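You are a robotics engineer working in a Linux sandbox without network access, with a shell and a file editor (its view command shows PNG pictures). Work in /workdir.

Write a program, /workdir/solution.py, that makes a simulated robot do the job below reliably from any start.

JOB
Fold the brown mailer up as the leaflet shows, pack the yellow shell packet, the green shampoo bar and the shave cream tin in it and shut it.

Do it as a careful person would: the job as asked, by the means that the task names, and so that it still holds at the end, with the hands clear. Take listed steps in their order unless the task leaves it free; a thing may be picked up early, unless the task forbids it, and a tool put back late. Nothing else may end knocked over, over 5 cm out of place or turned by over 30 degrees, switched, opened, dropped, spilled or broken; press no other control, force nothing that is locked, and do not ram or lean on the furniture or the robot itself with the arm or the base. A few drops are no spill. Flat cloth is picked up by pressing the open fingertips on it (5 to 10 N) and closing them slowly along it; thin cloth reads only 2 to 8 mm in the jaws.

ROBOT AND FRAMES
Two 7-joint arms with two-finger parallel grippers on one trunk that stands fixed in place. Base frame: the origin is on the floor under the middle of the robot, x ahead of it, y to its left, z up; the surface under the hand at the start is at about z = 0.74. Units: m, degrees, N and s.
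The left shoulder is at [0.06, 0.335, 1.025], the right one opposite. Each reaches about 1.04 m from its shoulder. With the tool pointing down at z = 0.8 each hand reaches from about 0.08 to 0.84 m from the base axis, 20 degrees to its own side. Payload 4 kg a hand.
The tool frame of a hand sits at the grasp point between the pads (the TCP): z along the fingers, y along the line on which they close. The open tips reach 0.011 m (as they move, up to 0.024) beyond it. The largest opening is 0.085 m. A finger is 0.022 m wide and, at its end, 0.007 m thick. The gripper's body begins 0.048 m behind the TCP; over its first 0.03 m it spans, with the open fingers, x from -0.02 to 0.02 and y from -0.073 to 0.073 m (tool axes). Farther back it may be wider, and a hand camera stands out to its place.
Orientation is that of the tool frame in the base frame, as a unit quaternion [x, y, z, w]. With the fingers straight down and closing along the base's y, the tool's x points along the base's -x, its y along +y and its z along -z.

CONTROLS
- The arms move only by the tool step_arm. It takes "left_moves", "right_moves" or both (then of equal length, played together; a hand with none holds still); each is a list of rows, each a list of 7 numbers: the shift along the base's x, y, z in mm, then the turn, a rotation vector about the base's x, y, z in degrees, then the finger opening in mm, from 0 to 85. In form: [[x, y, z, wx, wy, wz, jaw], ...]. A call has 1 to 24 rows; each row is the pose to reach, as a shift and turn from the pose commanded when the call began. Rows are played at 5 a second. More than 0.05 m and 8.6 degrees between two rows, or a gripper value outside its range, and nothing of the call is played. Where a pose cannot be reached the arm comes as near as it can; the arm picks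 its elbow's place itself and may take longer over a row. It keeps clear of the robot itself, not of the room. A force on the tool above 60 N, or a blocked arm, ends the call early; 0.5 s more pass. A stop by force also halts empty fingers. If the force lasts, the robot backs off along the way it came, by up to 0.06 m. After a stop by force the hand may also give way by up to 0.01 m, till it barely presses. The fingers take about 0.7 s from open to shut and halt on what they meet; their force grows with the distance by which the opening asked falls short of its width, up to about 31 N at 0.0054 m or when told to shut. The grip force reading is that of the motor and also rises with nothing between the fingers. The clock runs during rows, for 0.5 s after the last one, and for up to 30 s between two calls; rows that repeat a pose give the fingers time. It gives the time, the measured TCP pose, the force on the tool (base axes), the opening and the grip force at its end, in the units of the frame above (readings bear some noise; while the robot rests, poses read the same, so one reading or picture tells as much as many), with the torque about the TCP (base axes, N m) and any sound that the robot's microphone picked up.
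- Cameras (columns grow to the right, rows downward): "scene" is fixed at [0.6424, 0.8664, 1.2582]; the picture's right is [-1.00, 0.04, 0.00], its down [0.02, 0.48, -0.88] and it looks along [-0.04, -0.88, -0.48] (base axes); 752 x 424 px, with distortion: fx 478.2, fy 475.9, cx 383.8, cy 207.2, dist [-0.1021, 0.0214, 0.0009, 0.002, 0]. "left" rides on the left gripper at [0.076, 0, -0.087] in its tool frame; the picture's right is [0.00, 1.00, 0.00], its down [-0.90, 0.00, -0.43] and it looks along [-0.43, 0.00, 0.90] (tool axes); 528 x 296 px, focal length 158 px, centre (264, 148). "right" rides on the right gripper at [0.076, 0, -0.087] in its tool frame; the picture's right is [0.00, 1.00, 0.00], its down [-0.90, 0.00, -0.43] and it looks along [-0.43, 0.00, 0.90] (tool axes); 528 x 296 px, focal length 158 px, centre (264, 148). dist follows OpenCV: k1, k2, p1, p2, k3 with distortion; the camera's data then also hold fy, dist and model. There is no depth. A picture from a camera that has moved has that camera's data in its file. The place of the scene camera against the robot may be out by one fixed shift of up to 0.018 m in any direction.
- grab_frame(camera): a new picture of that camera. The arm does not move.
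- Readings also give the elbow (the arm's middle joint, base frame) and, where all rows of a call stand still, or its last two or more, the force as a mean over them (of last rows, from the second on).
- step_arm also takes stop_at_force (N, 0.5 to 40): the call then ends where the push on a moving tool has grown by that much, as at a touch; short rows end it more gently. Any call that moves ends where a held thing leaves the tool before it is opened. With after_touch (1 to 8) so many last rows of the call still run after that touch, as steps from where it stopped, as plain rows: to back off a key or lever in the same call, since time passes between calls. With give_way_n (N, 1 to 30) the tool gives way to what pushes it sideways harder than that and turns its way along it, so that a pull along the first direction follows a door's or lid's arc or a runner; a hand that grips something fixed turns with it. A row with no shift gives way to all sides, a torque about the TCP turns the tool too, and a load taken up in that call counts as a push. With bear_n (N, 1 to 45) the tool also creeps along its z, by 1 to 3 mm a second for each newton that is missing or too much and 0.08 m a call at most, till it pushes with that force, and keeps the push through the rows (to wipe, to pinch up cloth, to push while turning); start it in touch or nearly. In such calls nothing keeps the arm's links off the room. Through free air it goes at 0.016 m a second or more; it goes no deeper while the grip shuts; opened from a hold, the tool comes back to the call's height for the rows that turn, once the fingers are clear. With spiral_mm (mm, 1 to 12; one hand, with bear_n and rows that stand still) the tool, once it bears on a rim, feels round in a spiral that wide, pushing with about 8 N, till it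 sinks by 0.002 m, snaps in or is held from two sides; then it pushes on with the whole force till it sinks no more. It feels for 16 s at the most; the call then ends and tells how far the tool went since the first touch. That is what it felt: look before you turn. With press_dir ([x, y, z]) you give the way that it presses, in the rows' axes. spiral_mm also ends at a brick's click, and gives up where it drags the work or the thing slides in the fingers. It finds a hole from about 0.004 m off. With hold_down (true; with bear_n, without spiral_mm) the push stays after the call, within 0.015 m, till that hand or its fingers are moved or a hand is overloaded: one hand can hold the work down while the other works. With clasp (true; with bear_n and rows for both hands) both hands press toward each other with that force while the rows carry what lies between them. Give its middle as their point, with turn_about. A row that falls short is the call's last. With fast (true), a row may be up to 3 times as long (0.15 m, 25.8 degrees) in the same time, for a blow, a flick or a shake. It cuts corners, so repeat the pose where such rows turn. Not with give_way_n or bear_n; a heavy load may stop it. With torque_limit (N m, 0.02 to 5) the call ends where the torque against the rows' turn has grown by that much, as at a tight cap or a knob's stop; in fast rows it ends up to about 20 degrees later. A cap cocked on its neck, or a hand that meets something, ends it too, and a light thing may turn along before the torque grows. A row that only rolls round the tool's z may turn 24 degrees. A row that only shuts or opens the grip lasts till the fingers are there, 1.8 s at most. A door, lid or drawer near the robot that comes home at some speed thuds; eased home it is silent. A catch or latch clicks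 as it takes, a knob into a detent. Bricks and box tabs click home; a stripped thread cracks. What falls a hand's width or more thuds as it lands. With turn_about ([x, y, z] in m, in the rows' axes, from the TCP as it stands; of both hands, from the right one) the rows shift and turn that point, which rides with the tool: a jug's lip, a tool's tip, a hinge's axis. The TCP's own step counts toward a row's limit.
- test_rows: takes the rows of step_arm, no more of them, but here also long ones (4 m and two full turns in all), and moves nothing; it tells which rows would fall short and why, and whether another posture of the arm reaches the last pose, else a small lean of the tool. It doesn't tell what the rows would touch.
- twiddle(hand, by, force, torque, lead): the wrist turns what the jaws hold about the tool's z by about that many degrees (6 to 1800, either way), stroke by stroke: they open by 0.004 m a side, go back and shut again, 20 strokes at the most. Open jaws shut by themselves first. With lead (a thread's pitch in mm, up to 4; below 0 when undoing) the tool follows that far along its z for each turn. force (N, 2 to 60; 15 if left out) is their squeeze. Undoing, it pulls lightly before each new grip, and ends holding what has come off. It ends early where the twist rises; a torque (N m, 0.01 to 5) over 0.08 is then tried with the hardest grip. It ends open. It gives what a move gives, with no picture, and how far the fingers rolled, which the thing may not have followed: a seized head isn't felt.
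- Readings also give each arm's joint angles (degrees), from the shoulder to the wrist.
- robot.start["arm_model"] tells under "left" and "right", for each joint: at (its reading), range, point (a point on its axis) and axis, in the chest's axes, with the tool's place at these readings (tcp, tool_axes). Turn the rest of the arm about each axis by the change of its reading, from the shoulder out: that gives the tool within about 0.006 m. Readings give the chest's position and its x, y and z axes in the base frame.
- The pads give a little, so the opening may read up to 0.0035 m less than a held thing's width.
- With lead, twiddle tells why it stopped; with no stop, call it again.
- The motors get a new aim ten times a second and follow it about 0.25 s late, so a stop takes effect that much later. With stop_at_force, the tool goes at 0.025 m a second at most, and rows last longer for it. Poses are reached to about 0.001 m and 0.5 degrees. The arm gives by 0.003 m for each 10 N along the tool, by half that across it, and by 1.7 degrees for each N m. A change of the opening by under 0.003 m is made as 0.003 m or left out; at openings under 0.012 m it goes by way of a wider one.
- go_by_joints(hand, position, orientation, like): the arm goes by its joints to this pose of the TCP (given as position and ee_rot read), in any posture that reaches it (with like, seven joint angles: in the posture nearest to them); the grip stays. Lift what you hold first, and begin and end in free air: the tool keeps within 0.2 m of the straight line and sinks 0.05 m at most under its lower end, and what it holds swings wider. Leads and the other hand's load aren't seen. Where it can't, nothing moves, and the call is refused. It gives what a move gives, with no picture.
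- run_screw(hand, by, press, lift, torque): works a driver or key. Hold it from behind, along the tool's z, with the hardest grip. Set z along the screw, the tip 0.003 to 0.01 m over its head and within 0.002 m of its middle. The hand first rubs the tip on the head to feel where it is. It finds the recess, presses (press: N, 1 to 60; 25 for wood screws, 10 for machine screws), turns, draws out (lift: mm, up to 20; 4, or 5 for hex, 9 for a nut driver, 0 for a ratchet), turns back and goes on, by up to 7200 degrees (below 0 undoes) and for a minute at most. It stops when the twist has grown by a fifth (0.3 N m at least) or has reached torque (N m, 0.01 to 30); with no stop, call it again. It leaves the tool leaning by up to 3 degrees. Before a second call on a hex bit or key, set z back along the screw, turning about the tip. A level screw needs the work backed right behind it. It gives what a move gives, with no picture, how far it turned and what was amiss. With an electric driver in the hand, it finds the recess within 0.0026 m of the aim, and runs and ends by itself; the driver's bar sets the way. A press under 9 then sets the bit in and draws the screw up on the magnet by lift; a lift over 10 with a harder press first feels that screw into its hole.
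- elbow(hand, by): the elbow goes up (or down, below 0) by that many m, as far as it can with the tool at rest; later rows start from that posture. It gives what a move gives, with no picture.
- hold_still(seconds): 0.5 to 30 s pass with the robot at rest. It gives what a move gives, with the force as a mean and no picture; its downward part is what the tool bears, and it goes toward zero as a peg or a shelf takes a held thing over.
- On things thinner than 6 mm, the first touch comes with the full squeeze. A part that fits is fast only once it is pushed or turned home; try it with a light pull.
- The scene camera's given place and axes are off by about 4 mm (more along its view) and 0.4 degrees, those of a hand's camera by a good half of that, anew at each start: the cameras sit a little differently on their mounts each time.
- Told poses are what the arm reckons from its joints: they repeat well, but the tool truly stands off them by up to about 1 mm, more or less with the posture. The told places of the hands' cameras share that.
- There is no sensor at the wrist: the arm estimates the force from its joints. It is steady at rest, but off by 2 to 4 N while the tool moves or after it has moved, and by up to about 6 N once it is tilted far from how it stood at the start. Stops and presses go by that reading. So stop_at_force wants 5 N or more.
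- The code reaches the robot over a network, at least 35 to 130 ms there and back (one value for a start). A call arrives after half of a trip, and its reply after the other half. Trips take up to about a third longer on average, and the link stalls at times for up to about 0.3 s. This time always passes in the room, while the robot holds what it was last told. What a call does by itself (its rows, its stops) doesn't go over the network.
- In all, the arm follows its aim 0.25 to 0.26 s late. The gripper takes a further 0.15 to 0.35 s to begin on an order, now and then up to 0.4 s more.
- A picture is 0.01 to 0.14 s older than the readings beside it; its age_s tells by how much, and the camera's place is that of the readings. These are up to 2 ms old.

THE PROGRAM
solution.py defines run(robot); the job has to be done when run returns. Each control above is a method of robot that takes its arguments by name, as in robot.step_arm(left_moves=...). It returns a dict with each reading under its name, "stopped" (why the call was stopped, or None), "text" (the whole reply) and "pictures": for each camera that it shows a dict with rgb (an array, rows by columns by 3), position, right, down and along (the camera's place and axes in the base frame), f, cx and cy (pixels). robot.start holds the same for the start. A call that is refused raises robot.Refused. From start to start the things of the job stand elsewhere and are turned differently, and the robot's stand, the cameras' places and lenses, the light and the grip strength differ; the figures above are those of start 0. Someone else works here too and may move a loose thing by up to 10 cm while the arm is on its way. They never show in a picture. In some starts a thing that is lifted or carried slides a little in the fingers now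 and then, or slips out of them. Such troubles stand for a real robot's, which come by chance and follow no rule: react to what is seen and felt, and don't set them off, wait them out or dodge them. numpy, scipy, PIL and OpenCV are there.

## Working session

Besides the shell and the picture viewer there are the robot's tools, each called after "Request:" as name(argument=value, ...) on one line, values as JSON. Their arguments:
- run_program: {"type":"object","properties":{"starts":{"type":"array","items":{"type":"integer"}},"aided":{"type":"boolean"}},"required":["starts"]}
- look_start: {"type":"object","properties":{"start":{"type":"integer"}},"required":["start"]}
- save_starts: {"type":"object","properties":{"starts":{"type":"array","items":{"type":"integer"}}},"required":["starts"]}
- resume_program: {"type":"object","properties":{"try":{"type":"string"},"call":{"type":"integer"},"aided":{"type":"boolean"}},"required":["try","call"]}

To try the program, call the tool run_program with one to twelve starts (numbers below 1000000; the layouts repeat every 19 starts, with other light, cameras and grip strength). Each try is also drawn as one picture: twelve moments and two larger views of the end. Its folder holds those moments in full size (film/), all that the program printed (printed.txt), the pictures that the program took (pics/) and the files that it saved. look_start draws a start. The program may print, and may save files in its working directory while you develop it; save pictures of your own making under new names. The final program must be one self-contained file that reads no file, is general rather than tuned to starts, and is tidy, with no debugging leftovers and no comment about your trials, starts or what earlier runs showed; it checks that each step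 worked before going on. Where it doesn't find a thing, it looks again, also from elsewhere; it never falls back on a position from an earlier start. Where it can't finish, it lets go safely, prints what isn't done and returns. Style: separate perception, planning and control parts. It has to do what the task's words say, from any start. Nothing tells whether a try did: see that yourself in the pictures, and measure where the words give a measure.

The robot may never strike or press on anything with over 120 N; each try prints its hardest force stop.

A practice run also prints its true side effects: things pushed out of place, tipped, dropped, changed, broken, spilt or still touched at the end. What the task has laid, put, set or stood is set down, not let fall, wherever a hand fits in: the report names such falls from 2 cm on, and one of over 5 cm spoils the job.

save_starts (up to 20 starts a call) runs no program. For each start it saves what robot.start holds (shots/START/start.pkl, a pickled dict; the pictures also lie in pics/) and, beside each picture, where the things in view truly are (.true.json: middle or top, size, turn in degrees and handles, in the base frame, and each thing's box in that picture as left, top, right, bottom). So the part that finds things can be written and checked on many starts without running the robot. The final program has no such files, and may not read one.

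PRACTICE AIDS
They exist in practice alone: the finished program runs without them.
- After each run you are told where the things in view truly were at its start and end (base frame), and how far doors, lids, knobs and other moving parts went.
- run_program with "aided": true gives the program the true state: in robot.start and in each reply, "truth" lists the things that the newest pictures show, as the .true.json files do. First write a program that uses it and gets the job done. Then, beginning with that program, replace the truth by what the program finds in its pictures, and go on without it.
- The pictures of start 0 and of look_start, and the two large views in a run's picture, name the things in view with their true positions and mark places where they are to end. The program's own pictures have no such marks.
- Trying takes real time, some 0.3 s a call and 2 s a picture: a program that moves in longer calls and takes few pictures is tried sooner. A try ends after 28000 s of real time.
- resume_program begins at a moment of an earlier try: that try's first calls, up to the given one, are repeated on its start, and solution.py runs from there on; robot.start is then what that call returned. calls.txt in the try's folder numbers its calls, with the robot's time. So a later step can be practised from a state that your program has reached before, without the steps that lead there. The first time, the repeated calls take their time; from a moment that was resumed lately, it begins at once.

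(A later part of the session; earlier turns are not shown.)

```bash
cd /workdir; ls runs | tail -12; wc -l src/*.py
```

```text
045_start12
045_start16
045_start18
045_start3
046_start0
046_start12
046_start13
046_start16
046_start17
046_start18
046_start5
046_start9
  214 src/10_geometry.py
  377 src/20_perception.py
  490 src/30_planning.py
  263 src/40_control.py
  570 src/50_job.py
 1914 total
```

```bash
cd /workdir; for s in 18 0 12 16 5 9 13 17; do echo "== $s"; wc -l runs/046_start$s/log.txt; grep -n -i -E "leant|warn|fail|retry|again|not " runs/046_start$s/log.txt | head -8; done; ls runs/046_start0
```

```text
== 18
384 runs/046_start18/log.txt
== 0
383 runs/046_start0/log.txt
== 12
393 runs/046_start12/log.txt
== 16
391 runs/046_start16/log.txt
== 5
395 runs/046_start5/log.txt
== 9
392 runs/046_start9/log.txt
== 13
381 runs/046_start13/log.txt
== 17
401 runs/046_start17/log.txt
calls.txt
film
film.png
joints.txt
log.txt
look001_blank.pkl
look002_good.pkl
look003_good.pkl
look004_track.pkl
look005_track.pkl
look006_track.pkl
look007_track.pkl
look008_track.pkl
look009_track.pkl
look010_track.pkl
look011_track.pkl
look012_track.pkl
look013_track.pkl
look014_track.pkl
look015_track.pkl
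look016_track.pkl
look017_track.pkl
look018_track.pkl
look019_track.pkl
look020_track.pkl
look021_track.pkl
look022_track.pkl
look023_track.pkl
look024_track.pkl
look025_track.pkl
look026_track.pkl
look027_track.pkl
look028_track.pkl
look029_track.pkl
look030_track.pkl
look031_track.pkl
look032_track.pkl
look033_track.pkl
look034_good.pkl
look035_good.pkl
look036_good.pkl
look037_track.pkl
look038_track.pkl
look039_good.pkl
look040_good.pkl
look041_good.pkl
look042_track.pkl
look043_track.pkl
look044_good.pkl
look045_good.pkl
look046_good.pkl
look047_track.pkl
look048_track.pkl
look049_track.pkl
look050_track.pkl
look051_track.pkl
look052_track.pkl
look053_track.pkl
look054_track.pkl
look055_track.pkl
look056_track.pkl
look057_track.pkl
look058_track.pkl
pics
printed.txt
solution.py
state00.pkl
state01.pkl
state02.pkl
state03.pkl
state04.pkl
state05.pkl
state06.pkl
state07.pkl
state08.pkl
state09.pkl
state10.pkl
state11.pkl
state12.pkl
state13.pkl
state14.pkl
state15.pkl
state16.pkl
```

View /workdir/runs/046_start0/film.png

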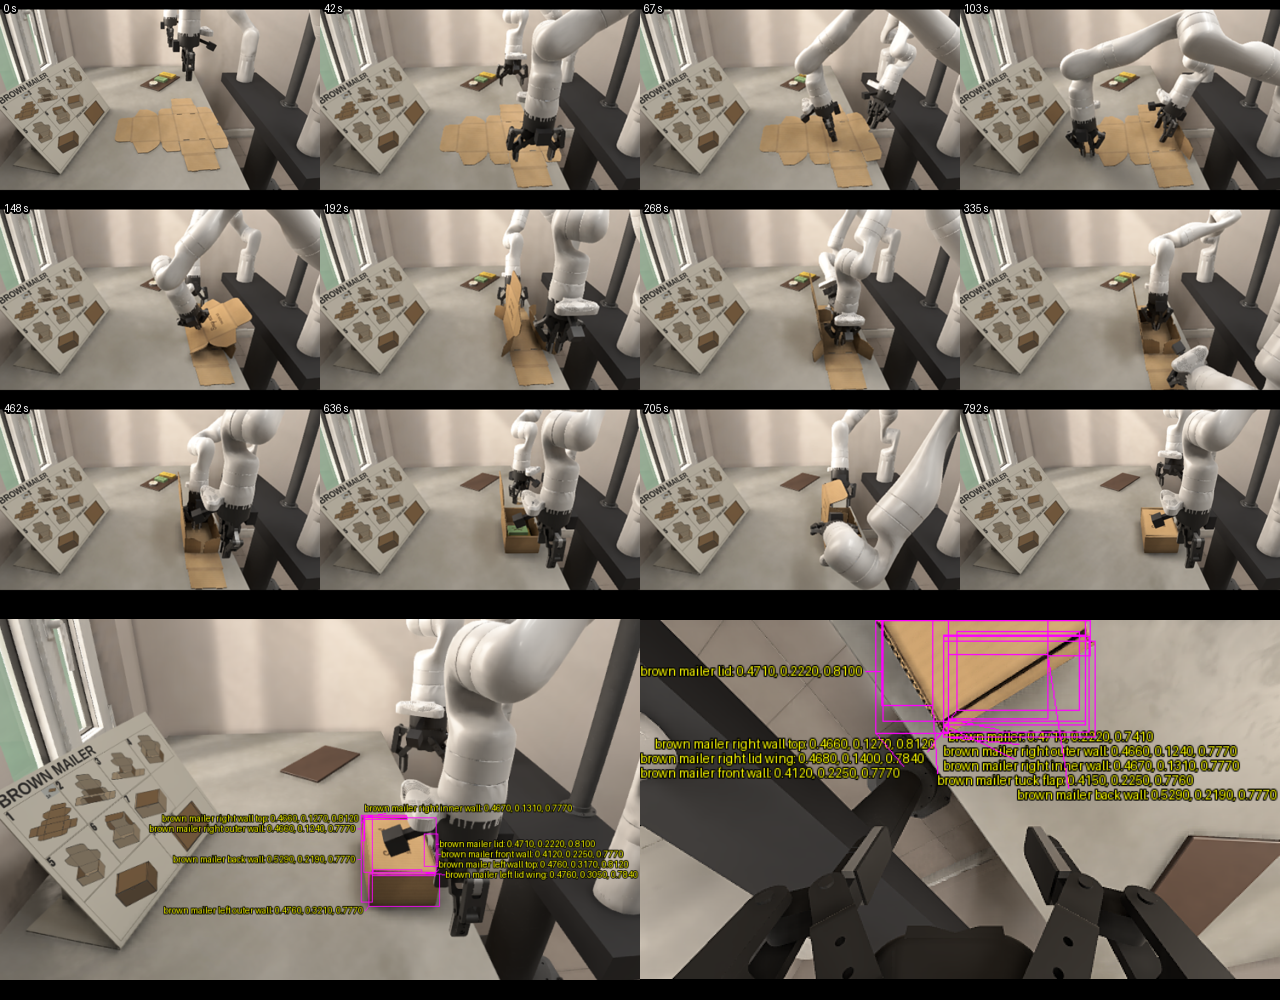

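```bash
cd /workdir; cat src/10_geometry.py src/20_perception.py
```

```text
"""Fold the brown mailer, pack the three goods in it and shut it.

Lengths are in mm and angles in degrees. The mailer's own frame has its origin on the table under
the middle of the floor panel, x toward the right side wall, y toward the lid and z up.

Parts: geometry and models, perception, planning, control, and the job that ties them together.
"""
from collections import namedtuple
from contextlib import suppress
from functools import partial
from itertools import accumulate
import re

import cv2
import numpy as np
from scipy.spatial.transform import Rotation

# ======================================================================================
# Geometry and models
# ======================================================================================

X, Y, Z = np.eye(3)
TABLE = 740.0
SIDE = {-1: 'left', 1: 'right'}
END = {-1: 'front', 1: 'back'}


def vec(*values):
    return np.array(values, float)


def unit(v):
    return np.asarray(v, float) / np.linalg.norm(v)


def cos_sin(angle):
    return np.cos(np.radians(angle)), np.sin(np.radians(angle))


def heading(azimuth):
    return vec(*cos_sin(azimuth), 0)


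def azimuth_of(v):
    return np.degrees(np.arctan2(v[1], v[0]))


def wrap(angle, period=360.0):
    return (angle + period / 2) % period - period / 2


def rot(axis, angle):
    x, y, z = unit(axis)
    c, s = cos_sin(angle)
    k = np.array([[0, -z, y], [z, 0, -x], [-y, x, 0]])
    return np.eye(3) + s * k + (1 - c) * k @ k


def turn_between(start, end):
    """Rotation vector in degrees that takes the axes start to the axes end."""
    return Rotation.from_matrix(end @ start.T).as_rotvec(degrees=True)


def turned(rotation_vector):
    return Rotation.from_rotvec(rotation_vector, degrees=True).as_matrix()


def rectangle(x0, x1, y0, y1):
    return [(x0, y0), (x1, y0), (x1, y1), (x0, y1)]


def round_outline(radius, corners=20):
    return [radius * vec(*cos_sin(a)) for a in np.arange(corners) * 360 / corners]


def rim_points(outline, spacing):
    """Points along a counter-clockwise outline, and the outline's direction at each."""
    points, directions = [], []
    for a, b in zip(outline, np.roll(outline, -1, 0)):
        count = max(1, round(np.linalg.norm(b - a) / spacing))
        points += [a + (b - a) * (i + 0.5) / count for i in range(count)]
        directions += [unit(b - a)] * count
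    return np.array(points), np.array(directions)


class Slab:
    """A flat piece of some thickness, which may hang on a hinge of its parent piece."""

    def __init__(self, outline, thickness, parent=None, hinge=(0, 0), axis=X):
        outline = np.array(outline, float)
        if cv2.contourArea(outline.astype(np.float32), True) < 0:
            outline = outline[::-1]
        self.outline, self.thickness = outline, thickness
        self.parent, self.hinge, self.axis = parent, vec(*hinge, thickness / 2), axis
        heights = (0, thickness)
        self.corners = np.array([(x, y, z) for z in heights for x, y in outline])
        points, directions = rim_points(outline, 5.0)
        self.samples = np.array([(x, y, z) for z in heights for x, y in points])
        self.along = np.array([(x, y, 0) for _ in heights for x, y in directions])
        self.outward = np.cross(self.along, Z)


class Body:
    """Hinged slabs at some place.

    Its state holds x, y, z, yaw, each hinge's angle, its apparent size and the level of its colour.
    """

    def __init__(self, slabs, colour, **state):
        self.slabs, self.colour = slabs, colour
        self.state = dict.fromkeys(['x', 'y', 'yaw', *slabs], 0.0)
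        self.state.update({'z': TABLE, 'size': 1.0, 'level': 1.0, **state})

    @property
    def origin(self):
        return vec(self.state['x'], self.state['y'], self.state['z'])

    @property
    def axes(self):
        return rot(Z, self.state['yaw'])

    def copy(self, changes=()):
        return Body(self.slabs, self.colour, **{**self.state, **dict(changes)})

    def to_base(self, points):
        return np.asarray(points, float) @ self.axes.T + self.origin

    def to_own(self, points):
        return (np.asarray(points, float) - self.origin) @ self.axes

    def frames(self):
        """Each slab's axes and origin in the base frame."""
        frames = {None: (self.axes * self.state['size'], self.origin)}
        for name, slab in self.slabs.items():
            axes, origin = frames[slab.parent]
            if self.state[name]:
                fold = rot(slab.axis, self.state[name])
                axes, origin = axes @ fold, origin + axes @ (slab.hinge - fold @ slab.hinge)
            frames[name] = (axes, origin)
        return frames

    def corners(self):
        frames = self.frames()
        return [slab.corners @ frames[name][0].T + frames[name][1] for name, slab in self.slabs.items()]

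    def edge_points(self):
        frames = self.frames()
        return np.vstack([slab.samples @ frames[name][0].T + frames[name][1] for name, slab in self.slabs.items()])


CARD = 3.0
FLOOR_X, FLOOR_Y = 98.3, 59.0
WALL = 71.0
EAR_X = 95.0
STRIP = 7.0
CHAIN_END = 245.5
LID, LID_X = 114.6, 87.0
TUCK_X = 83.0


def mailer_panels():
    """The die-cut blank, with the hinge of each panel."""
    def mirrored(points, sx, sy=1):
        return [(sx * x, sy * y) for x, y in points]

    def symmetric(points):
        return points + mirrored(points, -1)[::-1]

    top, roll, lid_end = FLOOR_Y + WALL, FLOOR_X + WALL, FLOOR_Y + WALL + LID
    front = symmetric([(EAR_X, -FLOOR_Y), (EAR_X, -top), (10, -top), (7, 7 - top), (2, 10 - top)])
    tuck = symmetric([(TUCK_X, lid_end), (TUCK_X, 290), (77, 304), (64, 309)])
    ear = [(EAR_X, 61.5), (146, 61.5), (150, 65), (150, 112), (125, 126), (EAR_X, 127.5)]
    inner = [(roll + STRIP, -55.5), (CHAIN_END, -53), (CHAIN_END, -43), (248, -41), (248, -21), (CHAIN_END, -19)]
    inner += mirrored(inner, 1, -1)[::-1]
    wing = [(LID_X, 131), (100, 134), (120, 145), (135, 160), (150, 180), (150, 216), (LID_X, 238)]
    panels = {
        'floor': Slab(rectangle(-FLOOR_X, FLOOR_X, -FLOOR_Y, FLOOR_Y), CARD),
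        'front': Slab(front, CARD, 'floor', (0, -FLOOR_Y), -X),
        'back': Slab(rectangle(-EAR_X, EAR_X, FLOOR_Y, top), CARD, 'floor', (0, FLOOR_Y), X),
        'lid': Slab(rectangle(-LID_X, LID_X, top, lid_end), CARD, 'back', (0, top), X),
        'tuck': Slab(tuck, CARD, 'lid', (0, lid_end), X)}
    for sx, side in SIDE.items():
        def hung(outline, parent, x, sy=1):
            return Slab(mirrored(outline, sx, sy), CARD, parent, (sx * x, 0), -sx * Y)
        for sy, end in END.items():
            panels[f'{side} {end} ear'] = hung(ear, end, EAR_X, sy)
        panels[f'{side} wall'] = hung(rectangle(FLOOR_X, roll, -60, 60), 'floor', FLOOR_X)
        panels[f'{side} strip'] = hung(rectangle(roll, roll + STRIP, -56, 56), f'{side} wall', roll)
        panels[f'{side} inner wall'] = hung(inner, f'{side} strip', roll + STRIP)
        panels[f'{side} wing'] = hung(wing, 'lid', LID_X)
    return panels


Good = namedtuple('Good', 'name colour outline width height round')
GOODS = (Good('yellow shell packet', 'yellow', rectangle(-50, 50, -26, 26), 52, 17, False),
         Good('green shampoo bar', 'green', rectangle(-37.5, 37.5, -22.5, 22.5), 45, 16, False),
         Good('shave cream tin', 'white', round_outline(25.7), 54, 16, True))
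BOARD = Slab(rectangle(-70, 70, -125, 125), 8.0)

PAD_HALF, PAD, FINGER = 11.0, 7.0, 14.5


def tip_beyond_tcp(jaw):
    """How far the fingertips stand beyond the TCP; they swing on 57.5 mm links."""
    return np.sqrt(57.5 ** 2 - (jaw / 2 - 5.7) ** 2) - 33.0



def hand_balls(jaw):
    """Balls (x, y, z, radius) in the tool's frame that cover a hand. The first four are its fingertips."""
    tips = [(0, y * (jaw / 2 + 6), tip_beyond_tcp(jaw) - z, 15) for y in (-1, 1) for z in (8, 26)]
    knuckles = [(0, y * (jaw / 2 + 12), -45, 27) for y in (-1, 1)]
    cameras, wrist = [(82, 0, -103, 28), (50, 0, -155, 55)], [(0, 0, z, 55) for z in range(-100, -360, -50)]
    return np.array(tips + knuckles + cameras + wrist)

# ======================================================================================
# Perception
# ======================================================================================

BALL = np.array([rot(Z, turn) @ rot(Y, tilt) @ X for turn in range(0, 360, 30) for tilt in range(-75, 90, 30)])
MOUNT = tuple(f'mount {axis}' for axis in ('x', 'y', 'z', 'rx', 'ry', 'rz'))


def ramp(value, low, high):
    return np.clip((value - low) / (high - low), 0, 1)


class Camera:
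    """What is learnt about one camera: its colour cast and how far it sits off its told place."""

    def __init__(self, picture):
        rgb = picture['rgb'].reshape(-1, 3).astype(float)
        rgb = rgb[(rgb.min(1) > 90) & (rgb.max(1) < 245)]
        chroma = np.log(rgb[:, :2] / rgb[:, 1:])
        grey = np.median(chroma[np.abs(chroma).sum(1) < 0.3], axis=0)
        for radius in (0.08, 0.05, 0.03):
            grey = np.median(chroma[np.linalg.norm(chroma - grey, axis=1) < radius], axis=0)
        self.gain = np.exp([-grey[0], 0, grey[1]]).astype(np.float32)
        self.state = dict.fromkeys(MOUNT, 0.0)


class View:
    """One picture: its projection, and maps of how far each pixel has each colour of interest."""

    NEAR = 15.0

    def __init__(self, picture, camera, blockers=()):
        self.camera = camera
        self.position = 1000 * np.asarray(picture['position'])
        self.told_axes = np.column_stack([picture[k] for k in ('right', 'down', 'along')])
        self.focal = picture['f']
        self.centre = vec(picture['cx'], picture['cy']) - 0.5
        self.height, self.width = picture['rgb'].shape[:2]
        self.remount()
        rgb = cv2.GaussianBlur(picture['rgb'].astype(np.float32), (0, 0), 0.6) * camera.gain + 6
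        red, green, blue = rgb.transpose(2, 0, 1)
        warm, yellow = np.log(red / green), np.log(green / blue)
        tan = yellow + 0.5 * warm
        plain = (np.abs(warm) < 0.07) & (np.abs(yellow) < 0.1)
        grey = np.percentile(green[plain], 75) if plain.any() else 160.0
        dark = (green < 0.47 * max(grey, 140)) & (cv2.blur(tan, (3, 3)) < 0.13)
        self.known = ~self.robot_mask(dark, blockers)
        self.light = green / grey
        neutral = ramp(np.hypot(warm, yellow), 0.2, 0.1)
        self.shade = {
            'card': np.minimum(tan, 0.45) / 0.3 * ramp(warm, 0.0, 0.05),
            'yellow': ramp(yellow - warm, 0.08, 0.5) * ramp(warm, -0.06, 0.0),
            'green': ramp(-warm, 0.0, 0.2) * ramp(yellow, 0.04, 0.14),
            'white': cv2.morphologyEx(ramp(self.light, 0.7, 1.5) * neutral, cv2.MORPH_CLOSE, np.ones((5, 5))),
            'grey': ramp(self.light, 0.3, 0.6) * neutral,
            'board': ramp(self.light, 0.85, 0.6) * ramp(warm, 0.03, 0.1)}
        self._votes = {}

    def robot_mask(self, dark, blockers):
        """Where the robot hides the scene: the balls given, and what is dark and joins them or the gripper."""
        blocked = np.zeros(dark.shape, np.uint8)
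        for centre, radius in blockers:
            ball = self.to_camera(centre) + radius * BALL
            pixels = self.to_pixels(ball[ball[:, 2] > self.NEAR])
            if len(pixels) > 2:
                cv2.fillConvexPoly(blocked, cv2.convexHull(np.round(pixels).astype(np.int32)), 1)
        labels = cv2.connectedComponents(blocked | dark)[1]
        robot = np.isin(labels, np.union1d(labels[-1], labels[blocked > 0])) & (labels > 0)
        return cv2.dilate(robot.astype(np.uint8), np.ones((3, 3), np.uint8)) > 0

    def remount(self):
        mount = vec(*self.camera.state.values())
        self.origin = self.position + self.told_axes @ mount[:3]
        self.axes = self.told_axes @ turned(mount[3:])

    def to_camera(self, points):
        return (np.asarray(points, float) - self.origin) @ self.axes

    def to_pixels(self, points):
        return points[..., :2] / np.maximum(points[..., 2:], 1.0) * self.focal + self.centre

    def project(self, points):
        return self.to_pixels(self.to_camera(points))

    def read(self, image, pixels):
        """Values of an image at pixels (rows of points), 0 outside it."""
        return cv2.remap(image.astype(np.float32), pixels.astype(np.float32), None, cv2.INTER_LINEAR)

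    def in_front(self, polygon):
        """The part of a polygon in camera coordinates that lies before the lens."""
        kept = []
        for a, b in zip(polygon, np.roll(polygon, -1, 0)):
            if a[2] >= self.NEAR:
                kept.append(a)
            if (a[2] >= self.NEAR) != (b[2] >= self.NEAR):
                kept.append(a + (b - a) * (self.NEAR - a[2]) / (b[2] - a[2]))
        return np.array(kept).reshape(-1, 3)

    def silhouette(self, body, scale):
        """The body's mask in this picture, enlarged by scale."""
        mask = np.zeros((int(self.height * scale), int(self.width * scale)), np.uint8)
        for corners in body.corners():
            points = self.to_camera(corners)
            count = len(points) // 2
            faces = [points[:count], points[count:]]
            if scale > 1 or len(body.slabs) == 1:
                faces += [points[[i, (i + 1) % count, count + (i + 1) % count, count + i]] for i in range(count)]
            for face in faces:
                if face[:, 2].min() < self.NEAR:
                    face = self.in_front(face)
                if len(face):
                    pixels = (self.to_pixels(face) + 0.5) * scale - 0.5
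                    cv2.fillPoly(mask, [np.round(pixels * 8).astype(np.int32)], 1, shift=3)
        return mask

    def votes(self, colour, scale):
        """Per pixel: 1 for that colour, -1 for any other, 0 where the robot hides the scene."""
        if (colour, scale) not in self._votes:
            votes = (2 * ramp(self.shade[colour], 0.45, 0.75) - 1) * self.known
            size = (int(self.width * scale), int(self.height * scale))
            self._votes[colour, scale] = cv2.resize(votes.astype(np.float32), size, interpolation=cv2.INTER_AREA)
        return self._votes[colour, scale]


def coverage(body, views, scale=0.5):
    """Pixels of the body's colour inside its silhouettes, less those of other colours."""
    return sum(float(view.votes(body.colour, scale)[view.silhouette(body, scale) > 0].sum())
               for view in views) / scale ** 2


def climb(body, views, steps, rounds=4, scale=0.25):
    """Pattern search for the best coverage over the named parts of the state."""
    best = coverage(body, views, scale)
    for level in range(rounds):
        improved = True
        while improved:
            improved = False
            for name, step in steps.items():
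                for sign in (1, -1):
                    trial = body.copy({name: body.state[name] + sign * step / 2 ** level})
                    score = coverage(trial, views, scale)
                    if score > best + 1:
                        body, best, improved = trial, score, True
    return best, body


def scan(body, views, name, angles, expected):
    """The angle of one hinge that explains the pictures best; the expected one where they do not tell."""
    return max([expected, *angles], key=lambda angle: coverage(body.copy({name: angle}), views)
               - 4 * min(abs(angle - expected), 30))


class Outline:
    """Points of a body that lie on its silhouette in one view, matched to the picture's edges."""

    def __init__(self, body, view, search):
        self.view = view
        slabs = body.slabs.values()
        self.slab = np.concatenate([[i] * len(slab.samples) for i, slab in enumerate(slabs)])
        self.local = np.vstack([slab.samples for slab in slabs])
        along, outward = (np.vstack([getattr(slab, k) for slab in slabs]) for k in ('along', 'outward'))
        points = self.placed(body)
        pixels = view.project(points)
        tangent = view.project(self.placed(body, along)) - pixels
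        length = np.linalg.norm(tangent, axis=1, keepdims=True)
        normal = tangent[:, ::-1] * (1, -1) / np.maximum(length, 1e-6)
        normal *= np.sign(((view.project(self.placed(body, outward)) - pixels) * normal).sum(1, keepdims=True))
        keep = (view.to_camera(points)[:, 2] > 2 * view.NEAR) & (length[:, 0] > 0.15)

        def across(offsets):
            return pixels[:, None] + normal[:, None] * np.asarray(offsets, float)[:, None]
        filled = view.read(view.silhouette(body, 3), (across([-3, -1.5, 0.6, 2, 4]) + 0.5) * 3 - 0.5)
        keep &= (filled[:, :2].min(1) > 0.9) & (filled[:, 2:].max(1) < 0.3)
        keep &= view.read(view.known, across([-3, -1, 1, 3])).min(1) > 0.99

        offsets = np.arange(-search - 2, search + 2.25, 0.5)
        profile = view.read(view.shade[body.colour], across(offsets)) / body.state['level']
        profile[view.read(view.known, across(offsets)) < 0.99] = np.nan
        windows = np.lib.stride_tricks.sliding_window_view(profile, 9, axis=1)
        inside, outside = windows[..., :4].mean(2), windows[..., 5:].mean(2)
        drop = np.nan_to_num((inside - outside) * (inside > 0.55))
        best = np.clip((drop * (1 - 0.3 * np.abs(offsets[4:-4]) / search)).argmax(1), 1, drop.shape[1] - 2)
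        before, peak, after = (drop[np.arange(len(best)), best + i] for i in (-1, 0, 1))
        shift = np.clip(0.5 * (before - after) / np.minimum(before - 2 * peak + after, -1e-6), -1, 1)
        self.slab, self.local, self.normal = self.slab[keep], self.local[keep], normal[keep]
        self.found = (peak > 0.22)[keep]
        self.target = (pixels + normal * (offsets[best + 4] + 0.5 * shift)[:, None])[keep]

    def placed(self, body, shift=0.0):
        frames = list(body.frames().values())[1:]
        axes, origins = (np.array([frame[i] for frame in frames])[self.slab] for i in (0, 1))
        return np.einsum('nij,nj->ni', axes, self.local + shift) + origins

    def misfit(self, body):
        self.view.remount()
        return ((self.view.project(self.placed(body)) - self.target) * self.normal).sum(1)


Fit = namedtuple('Fit', 'body agreement count spread')


def refine(body, views, spreads, cameras=(), searches=(7, 5, 3, 2)):
    """Fits the named parts of the body's state, and the cameras' mounts, to the silhouette edges.

    spreads says how far each part may be off. The result tells what share of the expected edge
    points the pictures confirm, how many these are and how well each part is determined.
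    """
    body = body.copy()
    free = [(body.state, name, spread, body.state[name]) for name, spread in spreads.items()]
    for camera in cameras:
        free += [(camera.state, name, spread, 0.0) for name, spread in zip(MOUNT, (2.5, 2.5, 3, 0.3, 0.3, 0.3))]
    stiffness = np.diag([entry[2] ** -2.0 for entry in free])
    for search in searches:
        outlines = [Outline(body, view, search) for view in views]
        found = np.concatenate([outline.found for outline in outlines])

        def misfit():
            return np.concatenate([outline.misfit(body) for outline in outlines])
        error, slopes = misfit(), []
        for state, name, _, _ in free:
            state[name] += 0.05
            slopes.append((misfit() - error) / 0.05)
            state[name] -= 0.05
        slopes = np.array(slopes).T
        drift = vec(*(state[name] - prior for state, name, _, prior in free))
        step = np.zeros(len(free))
        for width in search * vec(1, 0.6, 0.4, 0.3, 0.25):
            weight = found / (1 + ((error + slopes @ step) / width) ** 2) ** 2 / 1.5
            information = slopes.T @ (slopes * weight[:, None]) + stiffness
            step = -np.linalg.solve(information, slopes.T @ (weight * error) + stiffness @ drift)
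        for (state, name, _, _), change in zip(free, step):
            state[name] += change
        error = misfit()
    confirmed = int((found & (np.abs(error) < 1.3)).sum())
    spread = dict(zip(spreads, np.sqrt(np.diag(np.linalg.inv(information)))))
    return Fit(body, confirmed / max(len(found), 1), confirmed, spread)


class Plan:
    """The pictures laid out on a level plane, as seen from above."""

    CELL = 3.0
    LOW, HIGH = vec(100, -650), vec(950, 700)

    def __init__(self, views, height):
        xs, ys = (np.arange(low, high, self.CELL) for low, high in zip(self.LOW, self.HIGH))
        self.points = np.stack([*np.meshgrid(xs, ys, indexing='ij'), np.full((len(xs), len(ys)), height)], -1)
        self.seen = []
        for view in views:
            local = view.to_camera(self.points)
            pixels = view.to_pixels(local)
            weight = view.read(view.known, pixels) * (local[..., 2] > view.NEAR)
            self.seen.append((view, pixels, weight * (300 / np.linalg.norm(local, axis=-1)) ** 4))

    def mean(self, image_of):
        """The mean of a map over the views that show each cell, the nearest counting most."""
        total = sum(weight for _, _, weight in self.seen)
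        return sum(weight * view.read(image_of(view), pixels)
                   for view, pixels, weight in self.seen) / np.maximum(total, 1e-6)

    def place(self, index):
        return self.LOW + self.CELL * np.asarray(index, float)

    def distance(self, point):
        return np.linalg.norm(self.points[..., :2] - point[:2], axis=-1)

    def match(self, image, body, yaws, allowed=True):
        """The flat body where the image is brightest in it and darkest around it, and that contrast."""
        outlines = [slab.outline for slab in body.slabs.values()]
        half = int(np.linalg.norm(np.vstack(outlines), axis=1).max() / self.CELL) + 6
        padded = np.pad(image.astype(np.float32), half)
        best = (-np.inf,)
        for yaw in yaws:
            stamp = np.zeros((2 * half + 1,) * 2, np.float32)
            for outline in outlines:
                cells = (outline @ rot(Z, yaw)[:2, :2].T / self.CELL + half)[:, ::-1]
                cv2.fillPoly(stamp, [np.round(cells).astype(np.int32)], 1.0)
            ring = cv2.dilate(stamp, np.ones((9, 9), np.uint8)) - cv2.dilate(stamp, np.ones((3, 3), np.uint8))
            score = cv2.matchTemplate(padded, stamp / stamp.sum() - ring / ring.sum(), cv2.TM_CCORR) * allowed
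            index = np.unravel_index(score.argmax(), score.shape)
            best = max(best, (float(score[index]), *self.place(index), yaw))
        return best[0], body.copy(zip(PLACE, best[1:]))


PLACE = {'x': 15, 'y': 15, 'yaw': 8}


def find_blank(views):
    plan = Plan(views, TABLE + CARD)
    card = plan.mean(lambda view: view.votes('card', 1)) / 2
    contrast, blank = plan.match(card, Body(mailer_panels(), 'card'), range(-180, 180, 4))
    fit = refine(blank, views, PLACE)
    return fit.body if contrast > 0.35 and fit.agreement > 0.4 else None


def hinge_range(name):
    ranges = {'ear': (-60, 110), 'lid': (-12, 90), 'wall': (0, 90)}
    low, high = ranges.get(name.split()[-1], (0, 120))
    return np.arange(low, high + 1, 6.0)


def search_mailer(mailer, views):
    """The mailer, in its known shape, where it covers the most card within a hand's length."""
    offsets = np.arange(-120, 121, 30)
    moved = [mailer.copy({'x': mailer.state['x'] + x, 'y': mailer.state['y'] + y}) for x in offsets for y in offsets]
    moved.sort(key=lambda body: -coverage(body, views, 0.25))
    return max((climb(body, views, {'x': 16, 'y': 16, 'yaw': 12}) for body in moved[:3]), key=lambda best: best[0])[1]


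def track_mailer(mailer, views, doubtful):
    """Fits the mailer anew. The doubtful hinges may stand far from where they are believed to."""
    def fitted(body):
        for name in doubtful:
            body = body.copy({name: scan(body, views, name, hinge_range(name), body.state[name])})
        free = {name: 5 for name in body.slabs if body.state[name] or name in doubtful}
        return refine(body, views, {**PLACE, **free})
    fit = fitted(mailer)
    if fit.agreement < 0.6:
        elsewhere = fitted(search_mailer(mailer, views))
        if elsewhere.agreement > fit.agreement + 0.1 and elsewhere.count > fit.count:
            return elsewhere
    return fit


def find_table_edge(views):
    """The x at which the dark floor gives way to the table top."""
    plan = Plan(views, TABLE)
    light = plan.mean(lambda view: np.minimum(view.light, 1.0))
    card = plan.mean(lambda view: view.votes('card', 1)) > 0
    step = (light[4:] - light[:-4]) * (light[:-4] > 0.05) * ~card[4:]
    ahead = plan.points[2:-2, 0, 0]
    return ahead[np.argmax(np.clip(step, 0, 0.3)[:, np.abs(plan.points[0, :, 1]) < 400].sum(1) * (ahead < 480))]


def good_body(good, floor, **state):
    """What shows of a good in its own colour: all of it, or the label on a tin's lid and more or less of its rim."""
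    shown = 0.5 if good.round else good.height
    return Body({'good': Slab(good.outline, shown)}, good.colour, z=floor + good.height - shown, **state)


def fit_good(good, body, views, rise=0.01, searches=(5, 3, 2)):
    """Fits a good's place, and its height within rise, to its edges; None if the pictures do not bear it out."""
    spreads = {'x': 10, 'y': 10, 'z': rise, **({'size': 0.04} if good.round else {'yaw': 10})}
    fit = refine(body, views, spreads, searches=searches)
    return fit.body if fit.agreement > 0.5 and fit.count >= 10 else None


def find_good(good, views, floor, near=None, radius=0.0):
    """A good that lies flat at the height floor, and within radius of near if that is given."""
    plan = Plan(views, floor + good.height)
    image = plan.mean(lambda view: view.shade[good.colour])
    yaws = [0] if good.round else range(-90, 90, 6)
    contrast, body = plan.match(image, good_body(good, floor), yaws, near is None or plan.distance(near) < radius)
    body.state['level'] = min(1.2 * image[plan.distance(body.origin) < 18].mean(), 1.0)
    return fit_good(good, body, views) if contrast > 0.22 else None


def area_inside(good, view, mailer):
    """How many square mm of a good's colour show in the mailer, where a white label looks grey."""
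    plan = Plan([view], TABLE + 35)
    inside = (np.abs(mailer.to_own(plan.points)[..., :2]) < (FLOOR_X - 12, FLOOR_Y - 6)).all(-1)
    shown = plan.mean(lambda view: view.shade['grey' if good.colour == 'white' else good.colour]) > 0.4
    return (shown & inside).sum() * plan.CELL ** 2


def find_board(views):
    """The dark board under the coloured goods, which count as part of it."""
    floor = TABLE + BOARD.thickness
    lying = [body for body in (find_good(good, views, floor) for good in GOODS[:2]) if body]
    if not lying:
        return None
    plan = Plan(views, floor)
    image = plan.mean(lambda view: np.max([view.shade[colour] for colour in ('board', 'yellow', 'green')], 0))
    contrast, board = plan.match(image, Body({'board': BOARD}, 'board'), range(-90, 90, 3),
                                 plan.distance(lying[-1].origin) < 120)
    return board if contrast > 0.3 else None
```

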